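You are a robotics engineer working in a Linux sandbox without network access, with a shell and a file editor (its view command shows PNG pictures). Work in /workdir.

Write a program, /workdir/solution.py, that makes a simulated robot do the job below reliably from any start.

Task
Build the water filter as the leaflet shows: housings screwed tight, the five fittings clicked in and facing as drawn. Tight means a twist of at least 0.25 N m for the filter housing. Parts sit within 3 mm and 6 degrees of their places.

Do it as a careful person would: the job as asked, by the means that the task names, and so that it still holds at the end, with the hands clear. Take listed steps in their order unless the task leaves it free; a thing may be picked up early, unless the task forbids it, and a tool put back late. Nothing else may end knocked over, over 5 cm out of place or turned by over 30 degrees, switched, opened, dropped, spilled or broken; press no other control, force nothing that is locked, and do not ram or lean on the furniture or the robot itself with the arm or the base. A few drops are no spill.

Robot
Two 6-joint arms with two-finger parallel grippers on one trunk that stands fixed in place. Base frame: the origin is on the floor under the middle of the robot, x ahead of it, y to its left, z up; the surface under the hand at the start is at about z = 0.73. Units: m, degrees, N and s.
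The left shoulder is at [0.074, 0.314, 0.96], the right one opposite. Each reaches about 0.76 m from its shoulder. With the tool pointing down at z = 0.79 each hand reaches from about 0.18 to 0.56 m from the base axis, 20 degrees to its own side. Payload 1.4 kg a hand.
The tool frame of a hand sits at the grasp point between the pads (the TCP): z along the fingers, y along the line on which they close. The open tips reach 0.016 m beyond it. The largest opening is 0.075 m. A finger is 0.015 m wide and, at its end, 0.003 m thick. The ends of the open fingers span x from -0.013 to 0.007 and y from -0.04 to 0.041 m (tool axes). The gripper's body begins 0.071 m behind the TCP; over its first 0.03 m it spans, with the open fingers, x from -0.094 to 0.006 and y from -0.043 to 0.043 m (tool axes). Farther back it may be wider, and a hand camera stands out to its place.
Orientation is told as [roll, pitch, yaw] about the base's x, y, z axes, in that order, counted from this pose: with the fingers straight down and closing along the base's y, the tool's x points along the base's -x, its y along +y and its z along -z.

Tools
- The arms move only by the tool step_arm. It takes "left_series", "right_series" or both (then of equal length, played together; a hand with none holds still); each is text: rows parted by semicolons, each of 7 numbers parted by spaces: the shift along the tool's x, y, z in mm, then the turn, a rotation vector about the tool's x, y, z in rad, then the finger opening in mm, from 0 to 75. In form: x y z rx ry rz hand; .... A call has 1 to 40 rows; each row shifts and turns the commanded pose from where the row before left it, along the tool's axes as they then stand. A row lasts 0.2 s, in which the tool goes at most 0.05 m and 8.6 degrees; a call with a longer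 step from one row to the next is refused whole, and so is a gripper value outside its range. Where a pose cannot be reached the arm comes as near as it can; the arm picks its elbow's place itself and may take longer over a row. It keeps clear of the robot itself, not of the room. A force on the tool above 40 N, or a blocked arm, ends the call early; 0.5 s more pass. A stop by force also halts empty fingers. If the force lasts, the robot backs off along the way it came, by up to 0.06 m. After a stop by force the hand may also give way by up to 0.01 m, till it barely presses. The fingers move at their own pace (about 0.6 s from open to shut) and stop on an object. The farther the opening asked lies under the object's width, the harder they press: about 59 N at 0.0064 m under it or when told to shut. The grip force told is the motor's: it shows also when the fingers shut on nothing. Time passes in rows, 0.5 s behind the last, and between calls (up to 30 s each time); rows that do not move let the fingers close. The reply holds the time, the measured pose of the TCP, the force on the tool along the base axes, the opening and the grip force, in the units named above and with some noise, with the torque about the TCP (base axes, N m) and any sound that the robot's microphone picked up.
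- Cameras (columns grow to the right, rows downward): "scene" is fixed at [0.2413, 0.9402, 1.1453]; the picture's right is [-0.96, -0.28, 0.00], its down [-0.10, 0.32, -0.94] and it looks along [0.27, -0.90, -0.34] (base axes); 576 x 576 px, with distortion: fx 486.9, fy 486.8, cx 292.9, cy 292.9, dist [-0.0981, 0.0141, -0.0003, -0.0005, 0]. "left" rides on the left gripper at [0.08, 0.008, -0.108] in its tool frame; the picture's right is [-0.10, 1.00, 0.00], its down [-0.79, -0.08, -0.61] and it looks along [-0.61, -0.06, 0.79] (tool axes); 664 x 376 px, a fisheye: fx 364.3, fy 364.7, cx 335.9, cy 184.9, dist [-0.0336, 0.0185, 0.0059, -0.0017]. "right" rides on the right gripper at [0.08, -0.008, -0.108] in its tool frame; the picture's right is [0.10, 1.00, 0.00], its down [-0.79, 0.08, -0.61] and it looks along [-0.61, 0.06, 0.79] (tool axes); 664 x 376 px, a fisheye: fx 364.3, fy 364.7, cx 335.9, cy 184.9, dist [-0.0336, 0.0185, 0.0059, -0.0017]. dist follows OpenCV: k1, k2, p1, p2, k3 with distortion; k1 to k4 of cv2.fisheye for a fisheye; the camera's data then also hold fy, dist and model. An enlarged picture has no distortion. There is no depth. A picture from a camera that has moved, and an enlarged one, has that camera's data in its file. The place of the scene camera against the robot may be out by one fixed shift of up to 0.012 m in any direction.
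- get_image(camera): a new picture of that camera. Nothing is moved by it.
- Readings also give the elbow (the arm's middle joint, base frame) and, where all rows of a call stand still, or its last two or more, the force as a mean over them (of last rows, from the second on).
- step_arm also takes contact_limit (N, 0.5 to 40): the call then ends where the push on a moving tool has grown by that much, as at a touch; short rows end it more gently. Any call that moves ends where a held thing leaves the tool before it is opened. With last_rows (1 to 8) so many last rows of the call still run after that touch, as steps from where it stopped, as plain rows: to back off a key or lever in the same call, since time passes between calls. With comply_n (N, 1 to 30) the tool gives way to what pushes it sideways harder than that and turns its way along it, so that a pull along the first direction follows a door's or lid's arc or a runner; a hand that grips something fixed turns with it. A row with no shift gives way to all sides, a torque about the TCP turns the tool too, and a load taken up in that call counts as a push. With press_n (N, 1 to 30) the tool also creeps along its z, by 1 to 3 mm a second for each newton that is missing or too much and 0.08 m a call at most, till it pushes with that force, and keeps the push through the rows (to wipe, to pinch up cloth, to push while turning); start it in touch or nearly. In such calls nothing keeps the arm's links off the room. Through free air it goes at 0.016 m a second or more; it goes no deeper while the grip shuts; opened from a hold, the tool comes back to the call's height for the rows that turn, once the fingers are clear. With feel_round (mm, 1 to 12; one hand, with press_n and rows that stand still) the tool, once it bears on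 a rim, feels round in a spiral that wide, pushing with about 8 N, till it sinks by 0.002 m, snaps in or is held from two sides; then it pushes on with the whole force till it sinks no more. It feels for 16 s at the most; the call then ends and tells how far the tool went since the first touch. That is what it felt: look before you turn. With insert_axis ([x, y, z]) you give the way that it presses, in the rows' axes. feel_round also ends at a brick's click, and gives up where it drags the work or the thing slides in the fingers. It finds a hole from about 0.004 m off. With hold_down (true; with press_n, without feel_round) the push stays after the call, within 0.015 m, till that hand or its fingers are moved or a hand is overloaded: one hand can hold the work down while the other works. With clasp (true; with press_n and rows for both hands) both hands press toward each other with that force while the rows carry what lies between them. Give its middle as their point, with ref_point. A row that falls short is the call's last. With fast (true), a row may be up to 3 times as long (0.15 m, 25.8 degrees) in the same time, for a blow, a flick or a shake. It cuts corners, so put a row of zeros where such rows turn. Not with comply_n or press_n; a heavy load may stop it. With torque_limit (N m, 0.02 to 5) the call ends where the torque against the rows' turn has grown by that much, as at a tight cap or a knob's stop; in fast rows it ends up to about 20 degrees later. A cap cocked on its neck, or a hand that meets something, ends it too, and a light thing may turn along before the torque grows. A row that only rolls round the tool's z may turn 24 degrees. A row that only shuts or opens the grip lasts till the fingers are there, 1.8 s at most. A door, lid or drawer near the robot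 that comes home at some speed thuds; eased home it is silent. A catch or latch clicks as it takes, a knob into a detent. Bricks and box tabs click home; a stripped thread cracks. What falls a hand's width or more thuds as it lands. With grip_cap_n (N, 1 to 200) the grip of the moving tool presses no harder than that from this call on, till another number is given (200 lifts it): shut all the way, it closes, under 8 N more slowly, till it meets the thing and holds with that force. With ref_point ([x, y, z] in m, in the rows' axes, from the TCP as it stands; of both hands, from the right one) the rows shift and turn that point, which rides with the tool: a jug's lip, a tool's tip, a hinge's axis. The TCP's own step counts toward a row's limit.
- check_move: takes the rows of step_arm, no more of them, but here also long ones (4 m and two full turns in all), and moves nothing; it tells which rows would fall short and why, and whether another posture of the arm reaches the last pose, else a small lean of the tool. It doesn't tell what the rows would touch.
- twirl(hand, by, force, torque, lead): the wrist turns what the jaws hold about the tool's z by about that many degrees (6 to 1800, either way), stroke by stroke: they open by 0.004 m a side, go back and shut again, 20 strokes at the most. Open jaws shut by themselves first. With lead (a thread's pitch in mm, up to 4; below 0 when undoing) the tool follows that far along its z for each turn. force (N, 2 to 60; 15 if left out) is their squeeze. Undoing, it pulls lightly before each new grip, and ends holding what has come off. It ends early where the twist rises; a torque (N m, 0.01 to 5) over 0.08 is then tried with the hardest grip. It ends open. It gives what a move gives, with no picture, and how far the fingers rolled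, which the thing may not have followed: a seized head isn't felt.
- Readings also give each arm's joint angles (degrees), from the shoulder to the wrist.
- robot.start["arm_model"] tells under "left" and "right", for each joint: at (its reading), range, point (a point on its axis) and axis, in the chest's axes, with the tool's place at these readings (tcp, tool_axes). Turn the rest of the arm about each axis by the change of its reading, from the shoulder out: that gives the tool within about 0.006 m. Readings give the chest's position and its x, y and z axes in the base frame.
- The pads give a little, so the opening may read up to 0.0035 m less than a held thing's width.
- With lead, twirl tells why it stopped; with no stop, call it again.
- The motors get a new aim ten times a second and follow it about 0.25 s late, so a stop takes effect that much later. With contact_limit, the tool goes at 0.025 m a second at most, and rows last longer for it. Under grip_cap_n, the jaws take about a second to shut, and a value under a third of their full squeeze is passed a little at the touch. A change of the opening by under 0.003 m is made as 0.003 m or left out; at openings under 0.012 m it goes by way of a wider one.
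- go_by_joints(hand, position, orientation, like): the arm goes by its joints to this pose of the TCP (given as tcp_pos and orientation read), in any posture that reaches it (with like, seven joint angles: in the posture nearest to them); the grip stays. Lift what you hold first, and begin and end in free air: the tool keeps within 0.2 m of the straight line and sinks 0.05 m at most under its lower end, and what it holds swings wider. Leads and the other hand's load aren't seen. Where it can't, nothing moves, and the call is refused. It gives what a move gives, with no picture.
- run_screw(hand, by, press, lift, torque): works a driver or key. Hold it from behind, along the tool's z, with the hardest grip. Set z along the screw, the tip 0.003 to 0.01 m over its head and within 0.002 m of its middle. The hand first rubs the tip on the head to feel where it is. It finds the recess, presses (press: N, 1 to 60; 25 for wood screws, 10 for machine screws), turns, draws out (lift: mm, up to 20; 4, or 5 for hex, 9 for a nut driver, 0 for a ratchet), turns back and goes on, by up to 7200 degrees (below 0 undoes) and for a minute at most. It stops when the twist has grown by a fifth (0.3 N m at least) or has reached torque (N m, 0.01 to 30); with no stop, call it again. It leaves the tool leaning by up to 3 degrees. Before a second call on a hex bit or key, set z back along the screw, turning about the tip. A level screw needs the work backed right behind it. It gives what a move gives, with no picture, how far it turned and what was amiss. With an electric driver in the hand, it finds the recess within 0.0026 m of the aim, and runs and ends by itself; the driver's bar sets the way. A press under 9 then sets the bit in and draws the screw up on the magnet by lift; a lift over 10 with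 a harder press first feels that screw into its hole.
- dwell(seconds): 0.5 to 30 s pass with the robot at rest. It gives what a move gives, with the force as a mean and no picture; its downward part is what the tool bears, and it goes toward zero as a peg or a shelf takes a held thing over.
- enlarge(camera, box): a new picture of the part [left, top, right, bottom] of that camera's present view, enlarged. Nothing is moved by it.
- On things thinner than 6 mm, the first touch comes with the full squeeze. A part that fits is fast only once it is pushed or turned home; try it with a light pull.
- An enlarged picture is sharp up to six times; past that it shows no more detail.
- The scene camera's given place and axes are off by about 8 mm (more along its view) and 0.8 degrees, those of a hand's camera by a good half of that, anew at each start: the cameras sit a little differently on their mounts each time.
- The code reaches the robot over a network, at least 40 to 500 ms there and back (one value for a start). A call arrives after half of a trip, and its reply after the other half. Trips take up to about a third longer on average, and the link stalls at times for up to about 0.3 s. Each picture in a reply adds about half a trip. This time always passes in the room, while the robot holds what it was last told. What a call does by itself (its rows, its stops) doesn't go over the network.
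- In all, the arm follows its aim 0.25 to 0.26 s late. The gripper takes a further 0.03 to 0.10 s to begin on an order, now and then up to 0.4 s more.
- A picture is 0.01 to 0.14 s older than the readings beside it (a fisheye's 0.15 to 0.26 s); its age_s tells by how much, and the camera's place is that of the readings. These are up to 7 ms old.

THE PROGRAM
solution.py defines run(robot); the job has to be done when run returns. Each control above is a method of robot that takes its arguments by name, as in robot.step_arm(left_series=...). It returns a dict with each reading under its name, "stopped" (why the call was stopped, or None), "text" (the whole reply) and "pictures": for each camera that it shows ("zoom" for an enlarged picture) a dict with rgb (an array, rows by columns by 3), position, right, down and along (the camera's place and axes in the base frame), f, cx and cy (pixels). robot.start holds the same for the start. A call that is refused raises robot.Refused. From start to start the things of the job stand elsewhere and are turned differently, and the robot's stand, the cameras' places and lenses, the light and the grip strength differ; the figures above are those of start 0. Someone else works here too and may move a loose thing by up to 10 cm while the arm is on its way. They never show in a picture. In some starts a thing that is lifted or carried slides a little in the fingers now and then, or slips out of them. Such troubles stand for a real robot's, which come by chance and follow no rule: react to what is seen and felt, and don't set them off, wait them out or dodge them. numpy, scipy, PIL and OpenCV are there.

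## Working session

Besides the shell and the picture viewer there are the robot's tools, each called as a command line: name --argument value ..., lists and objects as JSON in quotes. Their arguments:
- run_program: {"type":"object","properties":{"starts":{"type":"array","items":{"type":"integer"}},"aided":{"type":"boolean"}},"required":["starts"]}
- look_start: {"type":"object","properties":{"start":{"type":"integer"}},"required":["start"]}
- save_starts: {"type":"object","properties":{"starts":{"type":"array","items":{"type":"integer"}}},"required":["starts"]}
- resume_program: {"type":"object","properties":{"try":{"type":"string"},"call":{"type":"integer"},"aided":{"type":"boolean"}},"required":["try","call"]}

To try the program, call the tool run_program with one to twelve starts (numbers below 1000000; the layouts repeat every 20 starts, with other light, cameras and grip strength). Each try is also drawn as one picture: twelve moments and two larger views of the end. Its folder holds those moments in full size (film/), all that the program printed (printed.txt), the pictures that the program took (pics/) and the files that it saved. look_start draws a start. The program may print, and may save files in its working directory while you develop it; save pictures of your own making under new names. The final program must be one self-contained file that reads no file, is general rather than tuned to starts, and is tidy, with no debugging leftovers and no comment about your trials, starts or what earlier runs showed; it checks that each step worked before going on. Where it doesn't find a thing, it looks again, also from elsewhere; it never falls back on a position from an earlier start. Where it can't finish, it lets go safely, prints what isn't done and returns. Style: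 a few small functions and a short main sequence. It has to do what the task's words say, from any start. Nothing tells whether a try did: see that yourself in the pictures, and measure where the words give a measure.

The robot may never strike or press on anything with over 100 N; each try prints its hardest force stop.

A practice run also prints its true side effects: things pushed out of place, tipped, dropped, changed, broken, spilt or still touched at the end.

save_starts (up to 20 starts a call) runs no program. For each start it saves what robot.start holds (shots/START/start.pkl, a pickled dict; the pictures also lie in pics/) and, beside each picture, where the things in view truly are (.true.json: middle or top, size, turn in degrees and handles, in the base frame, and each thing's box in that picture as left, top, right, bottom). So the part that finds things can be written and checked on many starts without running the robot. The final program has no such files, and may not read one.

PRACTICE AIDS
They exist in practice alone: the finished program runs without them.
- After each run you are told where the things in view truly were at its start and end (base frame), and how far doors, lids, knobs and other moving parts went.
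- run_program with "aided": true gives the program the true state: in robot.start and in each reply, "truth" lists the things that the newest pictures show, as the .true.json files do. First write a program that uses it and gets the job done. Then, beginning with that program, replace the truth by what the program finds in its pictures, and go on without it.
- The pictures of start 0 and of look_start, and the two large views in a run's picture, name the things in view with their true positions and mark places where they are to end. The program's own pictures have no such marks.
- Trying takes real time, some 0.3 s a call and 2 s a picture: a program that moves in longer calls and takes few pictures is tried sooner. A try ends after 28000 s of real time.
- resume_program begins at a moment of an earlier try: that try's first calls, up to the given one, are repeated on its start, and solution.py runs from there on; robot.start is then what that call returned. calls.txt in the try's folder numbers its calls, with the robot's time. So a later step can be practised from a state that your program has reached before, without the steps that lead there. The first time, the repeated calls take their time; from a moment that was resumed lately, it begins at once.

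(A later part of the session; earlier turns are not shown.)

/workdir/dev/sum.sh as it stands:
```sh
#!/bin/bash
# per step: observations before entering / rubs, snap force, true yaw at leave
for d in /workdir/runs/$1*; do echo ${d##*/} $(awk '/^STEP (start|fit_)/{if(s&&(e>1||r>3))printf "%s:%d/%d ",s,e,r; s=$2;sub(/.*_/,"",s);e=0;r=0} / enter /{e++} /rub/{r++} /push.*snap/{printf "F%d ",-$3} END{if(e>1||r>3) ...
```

run_program --starts '[20,21,22,23,24,25,26,27,28,29,30,31]' --aided true

```text
start 20: the program ran to its end; ended at 2438 s after 1075 calls; force stops 0; side effects: none; picture: runs/045_start20/film.png
truly, at the start (base frame, m): sealing ring middle [0.395, 0.267, 0.755], turned -90.0 degrees; sediment cartridge middle [0.595, 0.345, 0.796], turned -90.0 degrees; centring cap middle [0.495, 0.265, 0.752], turned -90.0 degrees; sealing ring middle [0.395, 0.345, 0.755], turned -90.0 degrees; carbon cartridge middle [0.595, 0.425, 0.796], turned -90.0 degrees; centring cap middle [0.495, 0.345, 0.752], turned -90.0 degrees; sealing ring middle [0.395, 0.423, 0.755], turned -90.0 degrees; resin cartridge middle [0.595, 0.265, 0.796], turned -90.0 degrees; centring cap middle [0.495, 0.425, 0.752], turned -90.0 degrees; top brace middle [0.38, 0.055, 0.751], turned -90.0 degrees; filter housing middle [0.595, -0.155, 0.811], turned -90.0 degrees; filter housing middle [0.595, -0.24, 0.811], turned -90.0 degrees; filter housing middle [0.595, -0.325, 0.811], turned -90.0 degrees; inlet elbow middle [0.385, -0.32, 0.77], turned -90.0 degrees; pressure gauge middle [0.385, -0.265, 0.766], turned -90.0 degrees; drain stopper middle [0.385, -0.14, 0.763], turned -90.0 degrees
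truly, at the end (base frame, m): sealing ring middle [0.568, 0.14, 0.777], turned -125.0 degrees; sealing ring middle [0.567, 0.056, 0.777], turned -122.0 degrees; sealing ring middle [0.566, -0.029, 0.777], turned -146.0 degrees; top brace middle [0.567, 0.055, 0.904], turned -90.0 degrees; filter housing middle [0.567, 0.056, 0.846], turned -14.0 degrees; filter housing middle [0.566, -0.029, 0.846], turned -98.0 degrees; filter housing middle [0.568, 0.141, 0.846], turned -41.0 degrees; inlet elbow middle [0.489, 0.188, 0.784], turned -92.0 degrees; pressure gauge middle [0.488, 0.116, 0.78], turned -90.0 degrees; drain stopper middle [0.487, 0.056, 0.777], turned -87.0 degrees; valve knob middle [0.486, -0.004, 0.78], turned -91.0 degrees; swan-neck spout middle [0.485, -0.095, 0.84], turned -92.0 degrees

start 21: the program ran to its end; ended at 3075 s after 1367 calls; force stops 0; side effects: none; picture: runs/045_start21/film.png
truly, at the start (base frame, m): sealing ring middle [0.395, 0.267, 0.755], turned -90.0 degrees; sediment cartridge middle [0.595, 0.345, 0.796], turned -90.0 degrees; centring cap middle [0.495, 0.265, 0.752], turned -90.0 degrees; sealing ring middle [0.395, 0.345, 0.755], turned -90.0 degrees; carbon cartridge middle [0.595, 0.425, 0.796], turned -90.0 degrees; centring cap middle [0.495, 0.345, 0.752], turned -90.0 degrees; sealing ring middle [0.395, 0.423, 0.755], turned -90.0 degrees; resin cartridge middle [0.595, 0.265, 0.796], turned -90.0 degrees; centring cap middle [0.495, 0.425, 0.752], turned -90.0 degrees; top brace middle [0.38, 0.055, 0.751], turned -90.0 degrees; filter housing middle [0.595, -0.155, 0.811], turned -90.0 degrees; filter housing middle [0.595, -0.24, 0.811], turned -90.0 degrees; filter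 housing middle [0.595, -0.325, 0.811], turned -90.0 degrees; inlet elbow middle [0.385, -0.32, 0.77], turned -90.0 degrees; pressure gauge middle [0.385, -0.265, 0.766], turned -90.0 degrees; drain stopper middle [0.385, -0.14, 0.763], turned -90.0 degrees
truly, at the end (base frame, m): sealing ring middle [0.568, 0.14, 0.777], turned -121.0 degrees; sealing ring middle [0.567, 0.055, 0.777], turned -122.0 degrees; sealing ring middle [0.566, -0.029, 0.777], turned -132.0 degrees; top brace middle [0.567, 0.056, 0.904], turned -90.0 degrees; filter housing middle [0.567, 0.055, 0.846], turned -118.0 degrees; filter housing middle [0.566, -0.03, 0.846], turned -79.0 degrees; filter housing middle [0.568, 0.14, 0.846], turned -38.0 degrees; inlet elbow middle [0.488, 0.187, 0.784], turned -91.0 degrees; pressure gauge middle [0.487, 0.116, 0.78], turned -91.0 degrees; drain stopper middle [0.487, 0.056, 0.777], turned -91.0 degrees; valve knob middle [0.486, -0.004, 0.78], turned -91.0 degrees; swan-neck spout middle [0.467, -0.207, 0.823], turned -105.0 degrees

start 22: the program ran to its end; ended at 2347 s after 956 calls; force stops 0; side effects: none; picture: runs/045_start22/film.png
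truly, at the start (base frame, m): sealing ring middle [0.395, 0.267, 0.755], turned -90.0 degrees; sediment cartridge middle [0.595, 0.345, 0.796], turned -90.0 degrees; centring cap middle [0.495, 0.265, 0.752], turned -90.0 degrees; sealing ring middle [0.395, 0.345, 0.755], turned -90.0 degrees; carbon cartridge middle [0.595, 0.425, 0.796], turned -90.0 degrees; centring cap middle [0.495, 0.345, 0.752], turned -90.0 degrees; sealing ring middle [0.395, 0.423, 0.755], turned -90.0 degrees; resin cartridge middle [0.595, 0.265, 0.796], turned -90.0 degrees; centring cap middle [0.495, 0.425, 0.752], turned -90.0 degrees; top brace middle [0.38, 0.055, 0.751], turned -90.0 degrees; filter housing middle [0.595, -0.155, 0.811], turned -90.0 degrees; filter housing middle [0.595, -0.24, 0.811], turned -90.0 degrees; filter housing middle [0.595, -0.325, 0.811], turned -90.0 degrees; inlet elbow middle [0.385, -0.32, 0.77], turned -90.0 degrees; pressure gauge middle [0.385, -0.265, 0.766], turned -90.0 degrees; drain stopper middle [0.385, -0.14, 0.763], turned -90.0 degrees
truly, at the end (base frame, m): sealing ring middle [0.567, 0.139, 0.777], turned -122.0 degrees; sealing ring middle [0.566, 0.054, 0.777], turned -124.0 degrees; sealing ring middle [0.566, -0.031, 0.777], turned -143.0 degrees; top brace middle [0.566, 0.055, 0.904], turned -90.0 degrees; filter housing middle [0.566, 0.054, 0.846], turned -12.0 degrees; filter housing middle [0.565, -0.031, 0.846], turned -98.0 degrees; filter housing middle [0.567, 0.139, 0.846], turned -41.0 degrees; inlet elbow middle [0.487, 0.186, 0.784], turned -91.0 degrees; pressure gauge middle [0.487, 0.115, 0.78], turned -90.0 degrees; drain stopper middle [0.486, 0.055, 0.777], turned -91.0 degrees; valve knob middle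 [0.486, -0.005, 0.78], turned -91.0 degrees; swan-neck spout middle [0.484, -0.097, 0.84], turned -93.0 degrees

start 23: the program ran to its end; ended at 536 s after 202 calls; force stops 0; side effects: none; picture: runs/045_start23/film.png
truly, at the start (base frame, m): sealing ring middle [0.395, 0.267, 0.755], turned -90.0 degrees; sediment cartridge middle [0.595, 0.345, 0.796], turned -90.0 degrees; centring cap middle [0.495, 0.265, 0.752], turned -90.0 degrees; sealing ring middle [0.395, 0.345, 0.755], turned -90.0 degrees; carbon cartridge middle [0.595, 0.425, 0.796], turned -90.0 degrees; centring cap middle [0.495, 0.345, 0.752], turned -90.0 degrees; sealing ring middle [0.395, 0.423, 0.755], turned -90.0 degrees; resin cartridge middle [0.595, 0.265, 0.796], turned -90.0 degrees; centring cap middle [0.495, 0.425, 0.752], turned -90.0 degrees; top brace middle [0.38, 0.055, 0.751], turned -90.0 degrees; filter housing middle [0.595, -0.155, 0.811], turned -90.0 degrees; filter housing middle [0.595, -0.24, 0.811], turned -90.0 degrees; filter housing middle [0.595, -0.325, 0.811], turned -90.0 degrees; inlet elbow middle [0.385, -0.32, 0.77], turned -90.0 degrees; pressure gauge middle [0.385, -0.265, 0.766], turned -90.0 degrees; drain stopper middle [0.385, -0.14, 0.763], turned -90.0 degrees
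truly, at the end (base frame, m): sealing ring middle [0.567, 0.14, 0.777], turned -123.0 degrees; sediment cartridge middle [0.595, 0.345, 0.796], turned -90.0 degrees; centring cap middle [0.495, 0.265, 0.752], turned -90.0 degrees; sealing ring middle [0.566, 0.055, 0.777], turned -114.0 degrees; carbon cartridge middle [0.595, 0.425, 0.796], turned -90.0 degrees; centring cap middle [0.495, 0.345, 0.752], turned -90.0 degrees; sealing ring middle [0.395, 0.423, 0.755], turned -90.0 degrees; resin cartridge middle [0.595, 0.265, 0.796], turned -90.0 degrees; centring cap middle [0.495, 0.425, 0.752], turned -90.0 degrees; top brace middle [0.38, 0.055, 0.751], turned -90.0 degrees; filter housing middle [0.595, -0.155, 0.811], turned -90.0 degrees; filter housing middle [0.595, -0.24, 0.811], turned -90.0 degrees; filter housing middle [0.595, -0.325, 0.811], turned -90.0 degrees; inlet elbow middle [0.385, -0.32, 0.77], turned -90.0 degrees; pressure gauge middle [0.385, -0.265, 0.766], turned -90.0 degrees; drain stopper middle [0.385, -0.14, 0.763], turned -90.0 degrees

start 24: the program ran to its end; ended at 2346 s after 1017 calls; force stops 0; side effects: none; picture: runs/045_start24/film.png
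truly, at the start (base frame, m): sealing ring middle [0.395, 0.267, 0.755], turned -90.0 degrees; sediment cartridge middle [0.595, 0.345, 0.796], turned -90.0 degrees; centring cap middle [0.495, 0.265, 0.752], turned -90.0 degrees; sealing ring middle [0.395, 0.345, 0.755], turned -90.0 degrees; carbon cartridge middle [0.595, 0.425, 0.796], turned -90.0 degrees; centring cap middle [0.495, 0.345, 0.752], turned -90.0 degrees; sealing ring middle [0.395, 0.423, 0.755], turned -90.0 degrees; resin cartridge middle [0.595, 0.265, 0.796], turned -90.0 degrees; centring cap middle [0.495, 0.425, 0.752], turned -90.0 degrees; top brace middle [0.38, 0.055, 0.751], turned -90.0 degrees; filter housing middle [0.595, -0.155, 0.811], turned -90.0 degrees; filter housing middle [0.595, -0.24, 0.811], turned -90.0 degrees; filter housing middle [0.595, -0.325, 0.811], turned -90.0 degrees; inlet elbow middle [0.385, -0.32, 0.77], turned -90.0 degrees; pressure gauge middle [0.385, -0.265, 0.766], turned -90.0 degrees; drain stopper middle [0.385, -0.14, 0.763], turned -90.0 degrees
truly, at the end (base frame, m): sealing ring middle [0.567, 0.139, 0.777], turned -125.0 degrees; sealing ring middle [0.566, 0.054, 0.777], turned -122.0 degrees; sealing ring middle [0.566, -0.031, 0.777], turned -121.0 degrees; top brace middle [0.566, 0.053, 0.904], turned -90.0 degrees; filter housing middle [0.566, 0.053, 0.846], turned -69.0 degrees; filter housing middle [0.566, -0.032, 0.846], turned -98.0 degrees; filter housing middle [0.567, 0.138, 0.846], turned -39.0 degrees; inlet elbow middle [0.487, 0.185, 0.784], turned -92.0 degrees; pressure gauge middle [0.486, 0.114, 0.78], turned -90.0 degrees; drain stopper middle [0.486, 0.054, 0.777], turned -90.0 degrees; valve knob middle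 [0.486, -0.006, 0.78], turned -90.0 degrees; swan-neck spout middle [0.482, -0.098, 0.84], turned -97.0 degrees

start 25: the program ran to its end; ended at 2506 s after 1049 calls; force stops 0; side effects: none; picture: runs/045_start25/film.png
truly, at the start (base frame, m): sealing ring middle [0.395, 0.267, 0.755], turned -90.0 degrees; sediment cartridge middle [0.595, 0.345, 0.796], turned -90.0 degrees; centring cap middle [0.495, 0.265, 0.752], turned -90.0 degrees; sealing ring middle [0.395, 0.345, 0.755], turned -90.0 degrees; carbon cartridge middle [0.595, 0.425, 0.796], turned -90.0 degrees; centring cap middle [0.495, 0.345, 0.752], turned -90.0 degrees; sealing ring middle [0.395, 0.423, 0.755], turned -90.0 degrees; resin cartridge middle [0.595, 0.265, 0.796], turned -90.0 degrees; centring cap middle [0.495, 0.425, 0.752], turned -90.0 degrees; top brace middle [0.38, 0.055, 0.751], turned -90.0 degrees; filter housing middle [0.595, -0.155, 0.811], turned -90.0 degrees; filter housing middle [0.595, -0.24, 0.811], turned -90.0 degrees; filter housing middle [0.595, -0.325, 0.811], turned -90.0 degrees; inlet elbow middle [0.385, -0.32, 0.77], turned -90.0 degrees; pressure gauge middle [0.385, -0.265, 0.766], turned -90.0 degrees; drain stopper middle [0.385, -0.14, 0.763], turned -90.0 degrees
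truly, at the end (base frame, m): sealing ring middle [0.567, 0.14, 0.777], turned -121.0 degrees; sealing ring middle [0.567, 0.055, 0.777], turned -122.0 degrees; sealing ring middle [0.566, -0.03, 0.777], turned -144.0 degrees; top brace middle [0.567, 0.055, 0.904], turned -90.0 degrees; filter housing middle [0.567, 0.055, 0.846], turned -4.0 degrees; filter housing middle [0.566, -0.03, 0.846], turned -100.0 degrees; filter housing middle [0.567, 0.14, 0.846], turned -39.0 degrees; inlet elbow middle [0.488, 0.187, 0.784], turned -92.0 degrees; pressure gauge middle [0.487, 0.115, 0.78], turned -92.0 degrees; drain stopper middle [0.487, 0.055, 0.777], turned -90.0 degrees; valve knob middle [0.486, -0.005, 0.78], turned -91.0 degrees; swan-neck spout middle [0.485, -0.097, 0.84], turned -92.0 degrees

start 26: the program ran to its end; ended at 2315 s after 947 calls; force stops 0; side effects: none; picture: runs/045_start26/film.png
truly, at the start (base frame, m): sealing ring middle [0.395, 0.267, 0.755], turned -90.0 degrees; sediment cartridge middle [0.595, 0.345, 0.796], turned -90.0 degrees; centring cap middle [0.495, 0.265, 0.752], turned -90.0 degrees; sealing ring middle [0.395, 0.345, 0.755], turned -90.0 degrees; carbon cartridge middle [0.595, 0.425, 0.796], turned -90.0 degrees; centring cap middle [0.495, 0.345, 0.752], turned -90.0 degrees; sealing ring middle [0.395, 0.423, 0.755], turned -90.0 degrees; resin cartridge middle [0.595, 0.265, 0.796], turned -90.0 degrees; centring cap middle [0.495, 0.425, 0.752], turned -90.0 degrees; top brace middle [0.38, 0.055, 0.751], turned -90.0 degrees; filter housing middle [0.595, -0.155, 0.811], turned -90.0 degrees; filter housing middle [0.595, -0.24, 0.811], turned -90.0 degrees; filter housing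 middle [0.595, -0.325, 0.811], turned -90.0 degrees; inlet elbow middle [0.385, -0.32, 0.77], turned -90.0 degrees; pressure gauge middle [0.385, -0.265, 0.766], turned -90.0 degrees; drain stopper middle [0.385, -0.14, 0.763], turned -90.0 degrees
truly, at the end (base frame, m): sealing ring middle [0.567, 0.14, 0.777], turned -125.0 degrees; sealing ring middle [0.566, 0.055, 0.777], turned -123.0 degrees; sealing ring middle [0.566, -0.031, 0.777], turned -142.0 degrees; top brace middle [0.566, 0.055, 0.904], turned -90.0 degrees; filter housing middle [0.566, 0.054, 0.846], turned -9.0 degrees; filter housing middle [0.565, -0.031, 0.846], turned -99.0 degrees; filter housing middle [0.567, 0.139, 0.846], turned -40.0 degrees; inlet elbow middle [0.385, -0.32, 0.77], turned -90.0 degrees; pressure gauge middle [0.385, -0.265, 0.766], turned -90.0 degrees; drain stopper middle [0.486, 0.055, 0.777], turned -88.0 degrees; valve knob middle [0.385, -0.2, 0.766], turned -90.0 degrees; swan-neck spout middle [0.475, -0.206, 0.824], turned -98.0 degrees

start 27: the program ran to its end; ended at 170 s after 54 calls; force stops 0; side effects: none; picture: runs/045_start27/film.png
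truly, at the start (base frame, m): sealing ring middle [0.395, 0.267, 0.755], turned -90.0 degrees; sediment cartridge middle [0.595, 0.345, 0.796], turned -90.0 degrees; centring cap middle [0.495, 0.265, 0.752], turned -90.0 degrees; sealing ring middle [0.395, 0.345, 0.755], turned -90.0 degrees; carbon cartridge middle [0.595, 0.425, 0.796], turned -90.0 degrees; centring cap middle [0.495, 0.345, 0.752], turned -90.0 degrees; sealing ring middle [0.395, 0.423, 0.755], turned -90.0 degrees; resin cartridge middle [0.595, 0.265, 0.796], turned -90.0 degrees; centring cap middle [0.495, 0.425, 0.752], turned -90.0 degrees; top brace middle [0.38, 0.055, 0.751], turned -90.0 degrees; filter housing middle [0.595, -0.155, 0.811], turned -90.0 degrees; filter housing middle [0.595, -0.24, 0.811], turned -90.0 degrees; filter housing middle [0.595, -0.325, 0.811], turned -90.0 degrees; inlet elbow middle [0.385, -0.32, 0.77], turned -90.0 degrees; pressure gauge middle [0.385, -0.265, 0.766], turned -90.0 degrees; drain stopper middle [0.385, -0.14, 0.763], turned -90.0 degrees
truly, at the end (base frame, m): sealing ring middle [0.395, 0.267, 0.755], turned -90.0 degrees; sediment cartridge middle [0.595, 0.345, 0.796], turned -90.0 degrees; centring cap middle [0.495, 0.265, 0.752], turned -90.0 degrees; sealing ring middle [0.395, 0.345, 0.755], turned -90.0 degrees; carbon cartridge middle [0.595, 0.425, 0.796], turned -90.0 degrees; centring cap middle [0.495, 0.345, 0.752], turned -90.0 degrees; sealing ring middle [0.395, 0.423, 0.755], turned -90.0 degrees; resin cartridge middle [0.595, 0.265, 0.796], turned -90.0 degrees; centring cap middle [0.495, 0.425, 0.752], turned -90.0 degrees; top brace middle [0.38, 0.055, 0.751], turned -90.0 degrees; filter housing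 middle [0.595, -0.155, 0.811], turned -90.0 degrees; filter housing middle [0.595, -0.24, 0.811], turned -90.0 degrees; filter housing middle [0.595, -0.325, 0.811], turned -90.0 degrees; inlet elbow middle [0.385, -0.32, 0.77], turned -90.0 degrees; pressure gauge middle [0.385, -0.265, 0.766], turned -90.0 degrees; drain stopper middle [0.385, -0.14, 0.763], turned -90.0 degrees

start 28: the program ran to its end; ended at 2224 s after 960 calls; force stops 0; side effects: none; picture: runs/045_start28/film.png
truly, at the start (base frame, m): sealing ring middle [0.395, 0.267, 0.755], turned -90.0 degrees; sediment cartridge middle [0.595, 0.345, 0.796], turned -90.0 degrees; centring cap middle [0.495, 0.265, 0.752], turned -90.0 degrees; sealing ring middle [0.395, 0.345, 0.755], turned -90.0 degrees; carbon cartridge middle [0.595, 0.425, 0.796], turned -90.0 degrees; centring cap middle [0.495, 0.345, 0.752], turned -90.0 degrees; sealing ring middle [0.395, 0.423, 0.755], turned -90.0 degrees; resin cartridge middle [0.595, 0.265, 0.796], turned -90.0 degrees; centring cap middle [0.495, 0.425, 0.752], turned -90.0 degrees; top brace middle [0.38, 0.055, 0.751], turned -90.0 degrees; filter housing middle [0.595, -0.155, 0.811], turned -90.0 degrees; filter housing middle [0.595, -0.24, 0.811], turned -90.0 degrees; filter housing middle [0.595, -0.325, 0.811], turned -90.0 degrees; inlet elbow middle [0.385, -0.32, 0.77], turned -90.0 degrees; pressure gauge middle [0.385, -0.265, 0.766], turned -90.0 degrees; drain stopper middle [0.385, -0.14, 0.763], turned -90.0 degrees
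truly, at the end (base frame, m): sealing ring middle [0.567, 0.14, 0.777], turned -125.0 degrees; sealing ring middle [0.566, 0.054, 0.777], turned -124.0 degrees; sealing ring middle [0.565, -0.03, 0.777], turned -144.0 degrees; top brace middle [0.566, 0.053, 0.904], turned -90.0 degrees; filter housing middle [0.566, 0.054, 0.846], turned -10.0 degrees; filter housing middle [0.566, -0.031, 0.846], turned -98.0 degrees; filter housing middle [0.567, 0.139, 0.846], turned -38.0 degrees; inlet elbow middle [0.487, 0.186, 0.784], turned -91.0 degrees; pressure gauge middle [0.486, 0.115, 0.78], turned -90.0 degrees; drain stopper middle [0.486, 0.055, 0.777], turned -91.0 degrees; valve knob middle [0.486, -0.005, 0.78], turned -90.0 degrees; swan-neck spout middle [0.485, -0.097, 0.84], turned -90.0 degrees

start 29: the program ran to its end; ended at 188 s after 57 calls; force stops 0; side effects: none; picture: runs/045_start29/film.png
truly, at the start (base frame, m): sealing ring middle [0.395, 0.267, 0.755], turned -90.0 degrees; sediment cartridge middle [0.595, 0.345, 0.796], turned -90.0 degrees; centring cap middle [0.495, 0.265, 0.752], turned -90.0 degrees; sealing ring middle [0.395, 0.345, 0.755], turned -90.0 degrees; carbon cartridge middle [0.595, 0.425, 0.796], turned -90.0 degrees; centring cap middle [0.495, 0.345, 0.752], turned -90.0 degrees; sealing ring middle [0.395, 0.423, 0.755], turned -90.0 degrees; resin cartridge middle [0.595, 0.265, 0.796], turned -90.0 degrees; centring cap middle [0.495, 0.425, 0.752], turned -90.0 degrees; top brace middle [0.38, 0.055, 0.751], turned -90.0 degrees; filter housing middle [0.595, -0.155, 0.811], turned -90.0 degrees; filter housing middle [0.595, -0.24, 0.811], turned -90.0 degrees; filter housing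 middle [0.595, -0.325, 0.811], turned -90.0 degrees; inlet elbow middle [0.385, -0.32, 0.77], turned -90.0 degrees; pressure gauge middle [0.385, -0.265, 0.766], turned -90.0 degrees; drain stopper middle [0.385, -0.14, 0.763], turned -90.0 degrees
truly, at the end (base frame, m): sealing ring middle [0.395, 0.267, 0.755], turned -90.0 degrees; sediment cartridge middle [0.595, 0.345, 0.796], turned -90.0 degrees; centring cap middle [0.495, 0.265, 0.752], turned -90.0 degrees; sealing ring middle [0.395, 0.345, 0.755], turned -90.0 degrees; carbon cartridge middle [0.595, 0.425, 0.796], turned -90.0 degrees; centring cap middle [0.495, 0.345, 0.752], turned -90.0 degrees; sealing ring middle [0.395, 0.423, 0.755], turned -90.0 degrees; resin cartridge middle [0.595, 0.265, 0.796], turned -90.0 degrees; centring cap middle [0.495, 0.425, 0.752], turned -90.0 degrees; top brace middle [0.38, 0.055, 0.751], turned -90.0 degrees; filter housing middle [0.595, -0.155, 0.811], turned -90.0 degrees; filter housing middle [0.595, -0.24, 0.811], turned -90.0 degrees; filter housing middle [0.595, -0.325, 0.811], turned -90.0 degrees; inlet elbow middle [0.385, -0.32, 0.77], turned -90.0 degrees; pressure gauge middle [0.385, -0.265, 0.766], turned -90.0 degrees; drain stopper middle [0.385, -0.14, 0.763], turned -90.0 degrees

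start 30: the program ran to its end; ended at 2255 s after 995 calls; force stops 0; side effects: none; picture: runs/045_start30/film.png
truly, at the start (base frame, m): sealing ring middle [0.395, 0.267, 0.755], turned -90.0 degrees; sediment cartridge middle [0.595, 0.345, 0.796], turned -90.0 degrees; centring cap middle [0.495, 0.265, 0.752], turned -90.0 degrees; sealing ring middle [0.395, 0.345, 0.755], turned -90.0 degrees; carbon cartridge middle [0.595, 0.425, 0.796], turned -90.0 degrees; centring cap middle [0.495, 0.345, 0.752], turned -90.0 degrees; sealing ring middle [0.395, 0.423, 0.755], turned -90.0 degrees; resin cartridge middle [0.595, 0.265, 0.796], turned -90.0 degrees; centring cap middle [0.495, 0.425, 0.752], turned -90.0 degrees; top brace middle [0.38, 0.055, 0.751], turned -90.0 degrees; filter housing middle [0.595, -0.155, 0.811], turned -90.0 degrees; filter housing middle [0.595, -0.24, 0.811], turned -90.0 degrees; filter housing middle [0.595, -0.325, 0.811], turned -90.0 degrees; inlet elbow middle [0.385, -0.32, 0.77], turned -90.0 degrees; pressure gauge middle [0.385, -0.265, 0.766], turned -90.0 degrees; drain stopper middle [0.385, -0.14, 0.763], turned -90.0 degrees
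truly, at the end (base frame, m): sealing ring middle [0.566, 0.139, 0.777], turned -121.0 degrees; sealing ring middle [0.566, 0.055, 0.777], turned -123.0 degrees; sealing ring middle [0.564, -0.031, 0.777], turned -143.0 degrees; top brace middle [0.565, 0.055, 0.904], turned -90.0 degrees; filter housing middle [0.565, 0.054, 0.846], turned -11.0 degrees; filter housing middle [0.565, -0.031, 0.846], turned -98.0 degrees; filter housing middle [0.566, 0.139, 0.846], turned -79.0 degrees; inlet elbow middle [0.487, 0.186, 0.784], turned -92.0 degrees; pressure gauge middle [0.486, 0.115, 0.78], turned -91.0 degrees; drain stopper middle [0.485, 0.055, 0.777], turned -89.0 degrees; valve knob middle [0.485, -0.005, 0.78], turned -90.0 degrees; swan-neck spout middle [0.484, -0.097, 0.84], turned -91.0 degrees

start 31: the program ran to its end; ended at 2667 s after 1016 calls; force stops 0; side effects: none; picture: runs/045_start31/film.png
truly, at the start (base frame, m): sealing ring middle [0.395, 0.267, 0.755], turned -90.0 degrees; sediment cartridge middle [0.595, 0.345, 0.796], turned -90.0 degrees; centring cap middle [0.495, 0.265, 0.752], turned -90.0 degrees; sealing ring middle [0.395, 0.345, 0.755], turned -90.0 degrees; carbon cartridge middle [0.595, 0.425, 0.796], turned -90.0 degrees; centring cap middle [0.495, 0.345, 0.752], turned -90.0 degrees; sealing ring middle [0.395, 0.423, 0.755], turned -90.0 degrees; resin cartridge middle [0.595, 0.265, 0.796], turned -90.0 degrees; centring cap middle [0.495, 0.425, 0.752], turned -90.0 degrees; top brace middle [0.38, 0.055, 0.751], turned -90.0 degrees; filter housing middle [0.595, -0.155, 0.811], turned -90.0 degrees; filter housing middle [0.595, -0.24, 0.811], turned -90.0 degrees; filter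 housing middle [0.595, -0.325, 0.811], turned -90.0 degrees; inlet elbow middle [0.385, -0.32, 0.77], turned -90.0 degrees; pressure gauge middle [0.385, -0.265, 0.766], turned -90.0 degrees; drain stopper middle [0.385, -0.14, 0.763], turned -90.0 degrees
truly, at the end (base frame, m): sealing ring middle [0.567, 0.139, 0.777], turned -123.0 degrees; sealing ring middle [0.566, 0.054, 0.777], turned -124.0 degrees; sealing ring middle [0.565, -0.031, 0.777], turned -145.0 degrees; top brace middle [0.566, 0.053, 0.904], turned -90.0 degrees; filter housing middle [0.566, 0.054, 0.846], turned -24.0 degrees; filter housing middle [0.565, -0.031, 0.846], turned -101.0 degrees; filter housing middle [0.567, 0.139, 0.846], turned -39.0 degrees; inlet elbow middle [0.487, 0.186, 0.784], turned -91.0 degrees; pressure gauge middle [0.486, 0.115, 0.78], turned -90.0 degrees; drain stopper middle [0.486, 0.055, 0.777], turned -91.0 degrees; valve knob middle [0.485, -0.005, 0.78], turned -90.0 degrees; swan-neck spout middle [0.484, -0.097, 0.84], turned -90.0 degrees
```

```bash
cd /workdir; dev/sum.sh 045 150
```

```text
045_start20 cap2:3/5 cap1:2/2 cap3:2/2 housing2:6/15 housing3:2/2 F38 drain:2/3 F32 F24 F24 elbow:2/4 F28 tap:2/2 END t2438 cpu225
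Trying again: the housing 2 has slid in the fingers.
  # 821 stopped in row 12 (right hand): the arm was blocked (hand on something {'stopped in row 12 (right hand)': 'the arm was blocked (hand on someth
  # 841 stopped in row 12 (left hand): the arm was blocked; the commanded pose {'heard': 'snap', 'stopped in row 12 (left hand)': 'the arm was blocked
045_start21 sedimentcartridge:2/2 cap1:2/2 cap3:2/2 cap2:2/2 housing2:2/2 housing1:2/3 housing3:2/2 F24 drain:2/2 F24 valve:2/2 F28 gauge:2/3 F24 elbow:18/61 END t3075 cpu233
Trying again: the elbow does not go in.
Trying again: the tap is out of reach.
Trying again: the tap is out of reach.
Trying again: the tap is out of reach.
Given up: the tap is out of reach. Not fitted: tap.
045_start22 carboncartridge:2/2 cap3:2/2 cap1:2/2 housing2:2/2 F24 F28 valve:2/2 F24 gauge:2/3 F24 F28 tap:2/3 END t2347 cpu204
045_start23 END t536 cpu191
Trying again: the ring 2 is not seated.
Trying again: the ring 2 is not in the fingers.
Trying again: the ring 2 is not where it was.
Given up: not found: ring 2. Not fitted: ring 2, ring 1, sediment cartridge, carbon cartridge, resin cartridge, cap 2, cap 3, cap 1, housing 2, housin
045_start24 sedimentcartridge:2/3 carboncartridge:2/2 cap3:2/2 cap1:2/2 cap2:2/2 housing3:2/3 F28 drain:2/2 F24 valve:2/2 F24 gauge:2/2 F24 F24 tap:2/3 END t2346 cpu215
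Trying again: the cap 1 is not where it was.
045_start25 sedimentcartridge:2/2 resincartridge:2/2 cap2:2/2 cap3:2/2 housing2:2/2 housing3:2/3 brace:2/2 F28 drain:2/2 F28 valve:2/3 F24 F24 F28 tap:2/3 END t2506 cpu203
045_start26 carboncartridge:2/2 housing1:2/2 brace:2/2 drain:2/2 END t2314 cpu235
Trying again: the cap 1 is not where it was.
  # 754 stopped in row 12 (right hand): the arm was blocked (hand on something {'stopped in row 12 (right hand)': 'the arm was blocked (hand on someth
  # 778 stopped in row 12 (left hand): the arm was blocked; the commanded pose {'stopped in row 12 (left hand)': 'the arm was blocked; the commanded p
Trying again: the drain does not click in.
  # 824 stopped in row 13 (left hand): the arm was blocked; the commanded pose {'stopped in row 13 (left hand)': 'the arm was blocked; the commanded p
  # 839 stopped in row 12 (left hand): the arm was blocked; the commanded pose {'stopped in row 12 (left hand)': 'the arm was blocked; the commanded p
  # 854 stopped in row 12 (left hand): the arm was blocked; the commanded pose {'stopped in row 12 (left hand)': 'the arm was blocked; the commanded p
Trying again: the drain does not click in.
  # 893 stopped in row 13 (left hand): the arm was blocked; the commanded pose {'stopped in row 13 (left hand)': 'the arm was blocked; the commanded p
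Trying again: the drain does not click in.
Given up: the drain does not click in. Not fitted: drain, valve, gauge, elbow, tap.
045_start27 END t170 cpu736
Given up: not found: cap 1, cap 2, cap 3, carbon cartridge, sediment cartridge, ring 1, ring 2, ring 3, tap. Not fitted: housing 1, housing 2, housing
045_start28 cap2:2/2 housing1:2/2 housing2:2/2 F28 drain:2/2 F28 valve:2/2 F28 gauge:2/2 F24 elbow:2/2 F32 tap:2/2 END t2224 cpu218
Trying again: the cap 2 is not where it was.
045_start29 END t187 cpu478
Given up: not found: tap. Not fitted: housing 1, housing 2, housing 3, cap 1, cap 2, cap 3, resin cartridge, carbon cartridge, sediment cartridge, rin
045_start30 sedimentcartridge:2/3 carboncartridge:2/2 cap3:2/2 cap2:2/2 cap1:2/2 housing3:2/2 F24 drain:2/2 F28 valve:2/2 F24 gauge:2/3 F24 elbow:4/8 F28 END t2255 cpu398
045_start31 sedimentcartridge:2/3 carboncartridge:2/3 cap2:2/2 cap1:2/2 cap3:2/2 housing1:2/2 brace:2/2 F28 drain:2/3 F28 F28 gauge:2/3 F24 elbow:4/8 F32 tap:2/3 END t2666 cpu229
```

```bash
cd /workdir; cut -c1-130 runs/045_start27/out.txt | grep -v "0.62 NO" | head -50; echo; cut -c1-130 runs/045_start29/out.txt | head -60; ls runs/045_start27 | head -40
```

```text
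  base left True 0.90 [-528.5 -71.0 -775.5 0.1 -0.7 2.3 0.1 0.0 0.0 0.0 1.0 -1.2]
 6 look_round b0.91 [0.0 -0.2 0.1] w75.0
 8 look_round b0.75 [-1.9 -1.4 1.3] w75.0
 10 look_round b0.53 [0.4 2.1 0.3] w75.0
 12 look_round b0.56 [-4.8 6.1 12.3] w75.0
 14 look_round b0.56 [-4.3 4.4 5.1] w75.0
  base right True 0.87 [-524.5 -51.3 -774.6 0.0 -0.6 -0.9 -0.1 0.0 0.0 0.9 -1.8 0.6]
 21 look_round b0.88 [-0.3 -0.1 -0.3] w75.0
 23 look_round b0.80 [1.2 -1.1 2.6] w75.0
 25 look_round b0.84 [-1.1 0.6 0.1] w75.0
 27 look_round b0.86 [-0.7 -1.0 0.7] w75.0
 29 look_round b0.84 [0.9 -0.1 0.4] w75.0
  found housing 1 0.72 [594.7 -241.1 -0.0]
  found housing 2 0.72 [594.8 -327.0 -0.0]
  found resin cartridge 0.66 [595.7 266.1 -0.0]
  found drain 0.72 [384.7 -139.5 -0.0]
  found valve 0.79 [385.0 -199.5 0.2]
  found gauge 0.64 [385.0 -264.7 0.0]
  found elbow 0.75 [385.4 -331.1 -0.5]
 32 look_round b0.45 [0.0 0.0 0.0] w75.0
 34 look_round b0.39 [0.0 0.0 0.0] w75.0
 36 look_round b0.50 [-6.8 -4.6 -7.0] w75.0
 38 look_round b0.89 [11.4 -1.4 -0.4] w75.0
 41 look_round b0.85 [0.5 -0.9 0.2] w75.0
 43 look_round b0.89 [0.2 0.2 0.0] w75.0
 45 look_round b0.80 [-0.1 0.0 -0.4] w75.0
 47 look_round b0.88 [-0.2 0.7 -0.7] w75.0
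  found housing 3 0.64 [594.9 -155.8 0.0]
  found brace 0.67 [379.3 55.4 0.0]
Given up: not found: cap 1, cap 2, cap 3, carbon cartridge, sediment cartridge, ring 1, ring 2, ring 3, tap. Not fitted: housing 1
END t170 cpu736

  base left True 0.84 [-548.7 -38.8 -776.5 -0.1 -0.7 -2.5 0.0 -0.1 -0.1 -3.8 -0.8 0.7]
 7 look_round b0.84 [-0.0 -0.0 0.0] w75.2
 11 look_round b0.78 [-8.2 -2.6 3.7] w75.2
 13 look_round b0.78 [-0.4 0.5 0.6] w75.2
 15 look_round b0.81 [-1.5 1.1 0.3] w75.2
 17 look_round b0.77 [-0.1 1.0 0.4] w75.2
  base right True 0.76 [-518.7 -103.9 -774.5 0.0 -0.7 8.5 -0.1 0.1 0.1 2.3 0.9 0.8]
 22 look_round b0.79 [-0.3 -0.0 -0.3] w75.2
 24 look_round b0.59 [-14.3 2.7 4.9] w75.2
 26 look_round b0.51 [0.4 2.7 -2.0] w75.2
 28 look_round b0.68 [-6.0 -3.7 -0.3] w75.2
 30 look_round b0.66 [-1.4 0.1 0.5] w75.2
  found housing 1 0.74 [594.7 -155.2 0.0]
  found housing 2 0.74 [596.0 -325.6 0.0]
  found housing 3 0.73 [594.3 -240.1 0.0]
  found cap 1 0.76 [494.6 345.3 -0.0]
  found cap 2 0.75 [494.8 265.2 0.0]
  found cap 3 0.62 NO
  found resin cartridge 0.83 [594.5 265.5 -0.0]
  found carbon cartridge 0.81 [599.3 426.6 -0.0]
  found sediment cartridge 0.68 [594.4 345.7 -0.0]
  found ring 1 0.75 [394.2 345.2 0.0]
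  found ring 2 0.73 [394.4 423.5 -0.0]
  found ring 3 0.68 [394.4 267.0 -0.0]
  found brace 0.72 [379.5 55.9 0.1]
  found drain 0.62 NO
  found valve 0.62 NO
  found gauge 0.78 [386.4 -264.8 0.0]
  found tap 0.62 NO
  found elbow 0.63 [387.8 -330.8 3.2]
  found cap 3 0.73 [494.6 425.6 -0.0]
  found drain 0.62 NO
  found valve 0.62 NO
  found tap 0.62 NO
  found drain 0.70 [385.5 -139.4 -0.0]
  found valve 0.66 [385.8 -199.6 0.6]
  found tap 0.62 NO
 33 look_round b0.83 [-0.2 0.0 0.9] w75.2
 35 look_round b0.73 [0.6 -0.1 0.3] w75.2
 37 look_round b0.77 [-0.5 0.5 -0.5] w75.2
 39 look_round b0.83 [-0.1 -0.3 -0.2] w75.2
 42 look_round b0.80 [0.5 0.3 -1.4] w75.2
 44 look_round b0.76 [-0.2 1.8 0.2] w75.2
 46 look_round b0.54 [0.2 0.4 -0.1] w75.2
 48 look_round b0.81 [0.6 0.8 -0.5] w75.2
  found tap 0.62 NO
  found tap 0.62 NO
  found tap 0.62 NO
Given up: not found: tap. Not fitted: housing 1, housing 2, housing 3, cap 1, cap 2, cap 3, resin cartridge, carbon cartridge, sed
END t187 cpu478
calls.txt
film
film.png
log.pkl
obs.pkl
out.txt
pics
printed.txt
solution.py
v0006__look_round_l.jpg
v0008__look_round_l.jpg
v0010__look_round_l.jpg
v0012__look_round_l.jpg
v0014__look_round_l.jpg
v0021__look_round_r.jpg
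v0023__look_round_r.jpg
v0025__look_round_r.jpg
v0027__look_round_r.jpg
v0029__look_round_r.jpg
v0032__look_round_l.jpg
v0034__look_round_l.jpg
v0036__look_round_l.jpg
v0038__look_round_l.jpg
v0041__look_round_r.jpg
v0043__look_round_r.jpg
v0045__look_round_r.jpg
v0047__look_round_r.jpg
```

```bash
cd /workdir; cat dev/mont.py; python3 dev/mont.py /tmp/m.png 2 0.5 runs/045_start27/v00{08,10,12,34}*.jpg runs/045_start29/v00{24,26}*.jpg
```

```text
#!/usr/bin/env python3
import sys
from PIL import Image, ImageDraw
# usage: mont.py out cols scale files...
out,cols,scale=sys.argv[1],int(sys.argv[2]),float(sys.argv[3])
fs=sys.argv[4:]
ims=[Image.open(f).convert('RGB') for f in fs]
ims=[i.resize((int(i.width*scale),int(i.height*scale)),Image.LANCZOS) for i in ims]
w=max(i.width for i in ims);h=max(i.height for i in ims)
rows=(len(ims)+cols-1)//cols
M=Image.new('RGB',(w*cols,h*rows))
for k,i in enumerate(ims):
    d=ImageDraw.Draw(i); d.text((3,3),fs[k].split('/')[-1],fill=(255,0,255))
    M.paste(i,(w*(k%cols),h*(k//cols)))
M.save(out)
```

View /tmp/m.png

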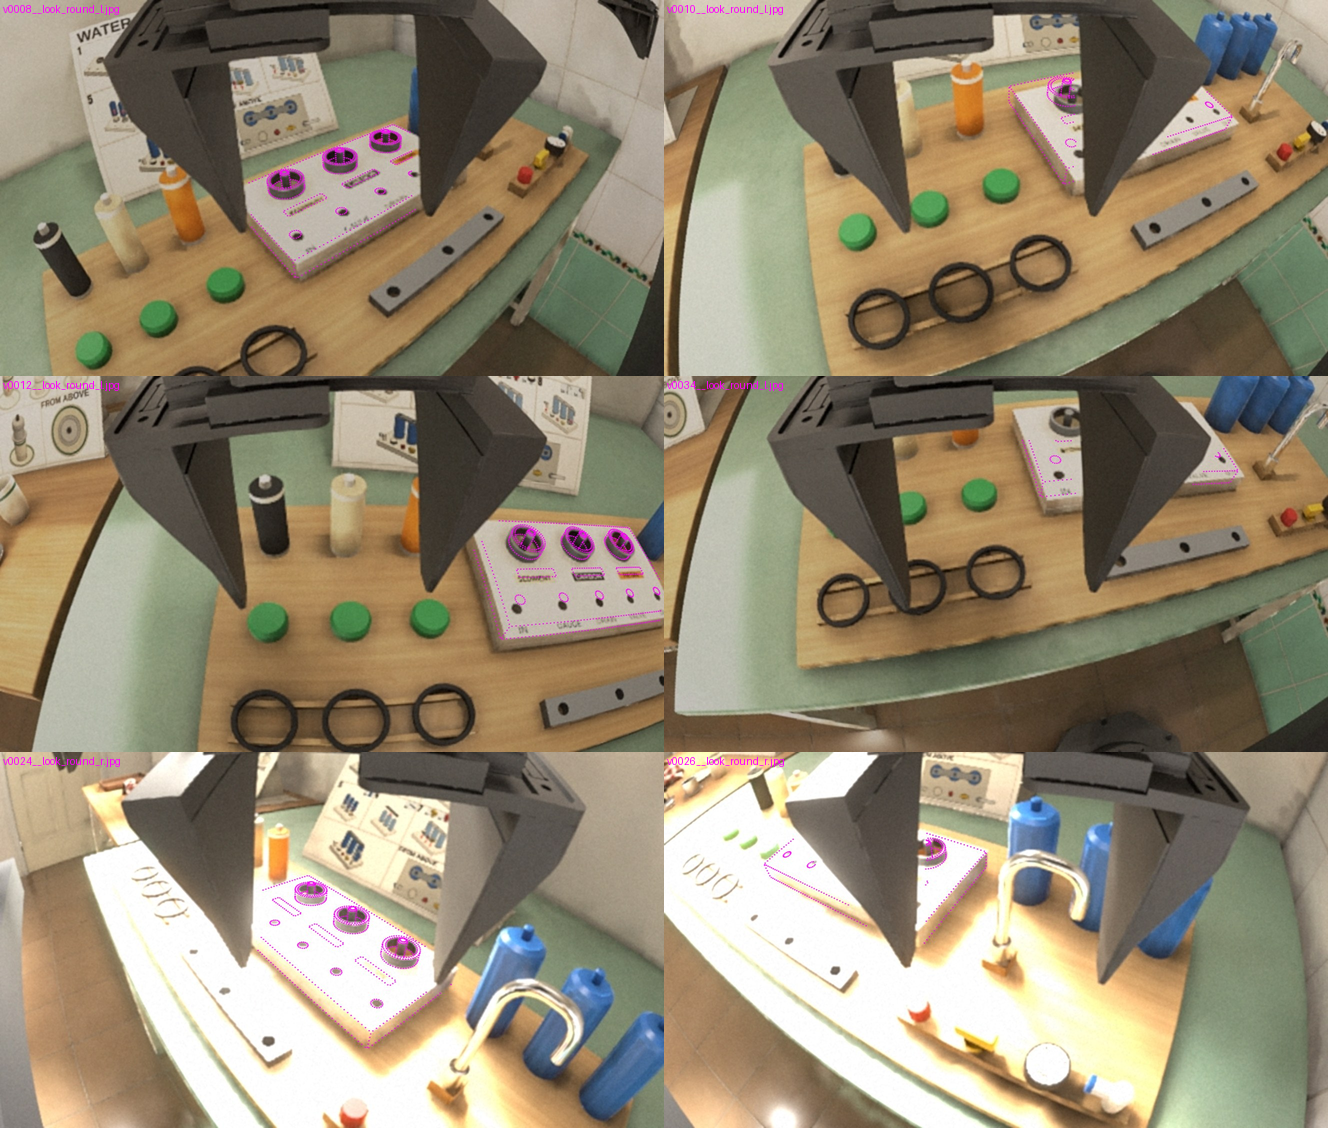

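```bash
cd /workdir; cat dev/replay.py; du -sh runs/045_start20/obs.pkl; ls runs/*/obs.pkl | wc -l; for d in runs/045*; do echo $d $(grep look_round $d/out.txt | head -10 | awk '{print $3}') $(grep "found" $d/out.txt | grep -c NO) $(grep -c look_round $d/out.txt); done
```

```text
"""replays the survey of a run offline"""
import sys;sys.path.insert(0,'/workdir')
import solution as S
from solution import *
import json,glob
from PIL import Image
def survey(d):
    if os.path.exists(d+'/sv.pkl'):
        k=int(d.split('start')[1]);
    L=pickle.load(open(d+'/log.pkl','rb'));k=int(d.split('start')[1])
    fs=sorted([f for f in glob.glob(d+'/pics/*.png') if '/000_' not in f],key=lambda f:int(f.split('/')[-1].split('_')[0]))
    F=dict(zip([e['n'] for e in L if e['call']=='get_image'],fs))
    class R:
        start=pickle.load(open('/workdir/shots/%d/start.pkl'%(k%20),'rb'));n=0;truth=None;Refused=KeyError
        def __getattr__(s,c):
            def f(**a):
                e=L[s.n];s.n+=1;assert e['call']==c,(e['call'],c,s.n);r=dict(e['r'])
                if c=='get_image':
                    j=json.load(open(F[s.n][:-3]+'json'));r['pictures']={a['camera']:dict(j,rgb=np.array(Image.open(F[s.n]).convert('RGB')))}
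                return r
            return f
    S.snap=lambda *a:None;pr=S.print;S.print=lambda *a:None
    b=Bench(R());pics=look_round(b,VIEWS);S.print=pr
    return b,pics
if __name__=='__main__':
  for d in sys.argv[1:]:
    b,pics=survey(d);P=parts_of_the_kit();S.print=lambda *a:None;o=[]
    for p in P.values():
        t=time.time();locate(b,p,pics,1);o.append('%s %.2f'%(p.name[:3],p.share) if p.place is not None else p.name[:3]+' NO')
        if p.name in('tap','elbow','valve') and p.place is not None:o[-1]+=f1(pv(p.pose)[[0,1,5]]+(*O[:2],0))+'%.0fs'%(time.time()-t)
    print(d[-7:],*o,flush=True)
66M	runs/045_start20/obs.pkl
29
runs/045_start20 b0.91 b0.86 b0.88 b0.89 b0.88 b0.89 b0.82 b0.89 b0.86 b0.88 0 10
runs/045_start21 b0.90 b0.87 b0.97 b0.89 b0.91 b0.90 b0.88 b0.88 b0.87 b0.89 0 10
runs/045_start22 b0.88 b0.84 b0.90 b0.88 b0.88 b0.90 b0.87 b0.92 b0.88 b0.89 0 10
runs/045_start23 b0.85 b0.80 b0.88 b0.85 b0.82 b0.88 b0.83 b0.96 b0.87 b0.87 6 38
runs/045_start24 b0.89 b0.86 b0.86 b0.84 b0.82 b0.84 b0.82 b0.88 b0.85 b0.82 0 20
runs/045_start25 b0.88 b0.83 b0.89 b0.87 b0.87 b0.87 b0.87 b0.90 b0.84 b0.88 0 10
runs/045_start26 b0.87 b0.84 b0.84 b0.84 b0.81 b0.83 b0.68 b0.90 b0.73 b0.82 2 20
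runs/045_start27 b0.91 b0.75 b0.53 b0.56 b0.56 b0.88 b0.80 b0.84 b0.86 b0.84 60 18
runs/045_start28 b0.85 b0.84 b0.87 b0.85 b0.83 b0.89 b0.84 b0.96 b0.86 b0.87 0 20
runs/045_start29 b0.84 b0.78 b0.78 b0.81 b0.77 b0.79 b0.59 b0.51 b0.68 b0.66 11 18
runs/045_start30 b0.89 b0.80 b0.77 b0.84 b0.84 b0.79 b0.76 b0.85 b0.82 b0.82 3 18
runs/045_start31 b0.88 b0.85 b0.74 b0.83 b0.84 b0.80 b0.70 b0.88 b0.82 b0.76 0 10
```

```bash
cd /workdir; awk '/STEP fit_ring_ring2/{p=1} p' runs/045_start23/out.txt | grep -v look_round | cut -c1-190 | head -50
```

```text
STEP fit_ring_ring2 call 62 t160 cpu117
HOLD ring 2 left z 18 lean 28 head -0 spin -30 mark -17.5
 64 seize b0.89 [-0.6 -0.9 -1.6] ring 2 0.77 d[2.0 -0.1 0.5] at[-136.5 290.4 -22.4 -0.0 -0.4 0.0] T-138,290,-20/-90.0/0 w18.4
 73 take b0.88 [-1.1 -1.3 -0.1] ring 2 0.64 d[-1.3 -0.3 -0.2] at[-135.8 290.5 21.3 1.1 3.8 0.2] T-134,289,25/-88.0/1 w5.4
 75 fit_ring b0.88 [0.4 0.7 -0.0] ring 2 0.60 d[-0.0 -0.2 0.3] at[30.0 -7.3 42.1 19.4 -5.2 -29.5] T28,-9,46/-118.0/19 w5.4
    ~ 79 fit_ring -30 [-3.1 -6.5 -1.2] M 0.02 w5.4
    ~ 80 fit_ring -30 [-2.9 -6.4 1.2] M -0.02 w5.4
 81 fit_ring b0.83 [0.3 -0.1 -0.4] ring 2 0.45 d[0.3 -0.1 0.1] at[36.0 1.7 14.4 5.5 -1.4 -30.8] T36,2,19/-119.0/7 w5.4
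 85 leave b0.84 [-0.2 -0.7 0.1] ring 2 0.28 d[0.0 -0.0 0.0] at[34.5 -0.0 0.0 0.0 0.0 -0.0] T36,3,13/-118.0/21 w19.4
    ~ 88 press_ring -30 [8.2 -4.9 11.0] M 0.03 w50.4
 90 press_ring b0.85 [0.6 0.2 -0.1] w50.4
    down False T36,0,11/-119.0/17
    ~ 93 press_ring -30 [8.8 -4.2 10.3] M 0.03 w50.4
 95 press_ring b0.82 [0.8 1.3 -0.0] w50.4
    down False T36,0,11/-119.0/17
    ~ 97 press_ring -5 [3.0 -2.7 11.4] M 0.1 w50.4
 99 press_ring b0.84 [0.4 -0.5 -0.1] w50.4
    down False T36,0,11/-118.0/17
    ~ 101 press_ring -55 [4.4 -0.7 11.8] M -0.04 w50.4
 103 press_ring b0.84 [0.0 -0.3 -0.4] w50.4
    down False T34,0,10/-118.0/14
Trying again: the ring 2 is not seated.
HOLD ring 2 left z 18 lean 36 head -10 spin -20 mark -26.6
 113 seize b0.85 [0.2 -0.4 -0.1] ring 2 0.57 d[0.0 -0.0 0.0] at[34.5 -0.0 0.0 0.0 0.0 -0.0] T34,0,10/-118.0/14 w18.0
Trying again: the ring 2 is not in the fingers.
  found ring 2 0.74 [566.5 54.7 -0.0]
HOLD ring 2 left z 18 lean 36 head -10 spin -20 mark -28.1
 150 seize b0.89 [0.1 -0.6 -0.4] ring 2 0.00 d[0.0 0.0 0.0] at[34.0 -0.3 -3.9 0.0 -0.4 -0.0] T34,0,2/-114.0/0 w17.6
Trying again: the ring 2 is not where it was.
  found ring 2 0.62 NO
  found ring 2 0.62 NO
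  found ring 2 0.62 NO
  found ring 2 0.62 NO
  found ring 2 0.62 NO
  found ring 2 0.62 NO
Given up: not found: ring 2. Not fitted: ring 2, ring 1, sediment cartridge, carbon cartridge, resin cartridge, cap 2, cap 3, cap 1, housing 2, housing 1, housing 3, brace, drain, valve, gau
END t536 cpu191
```

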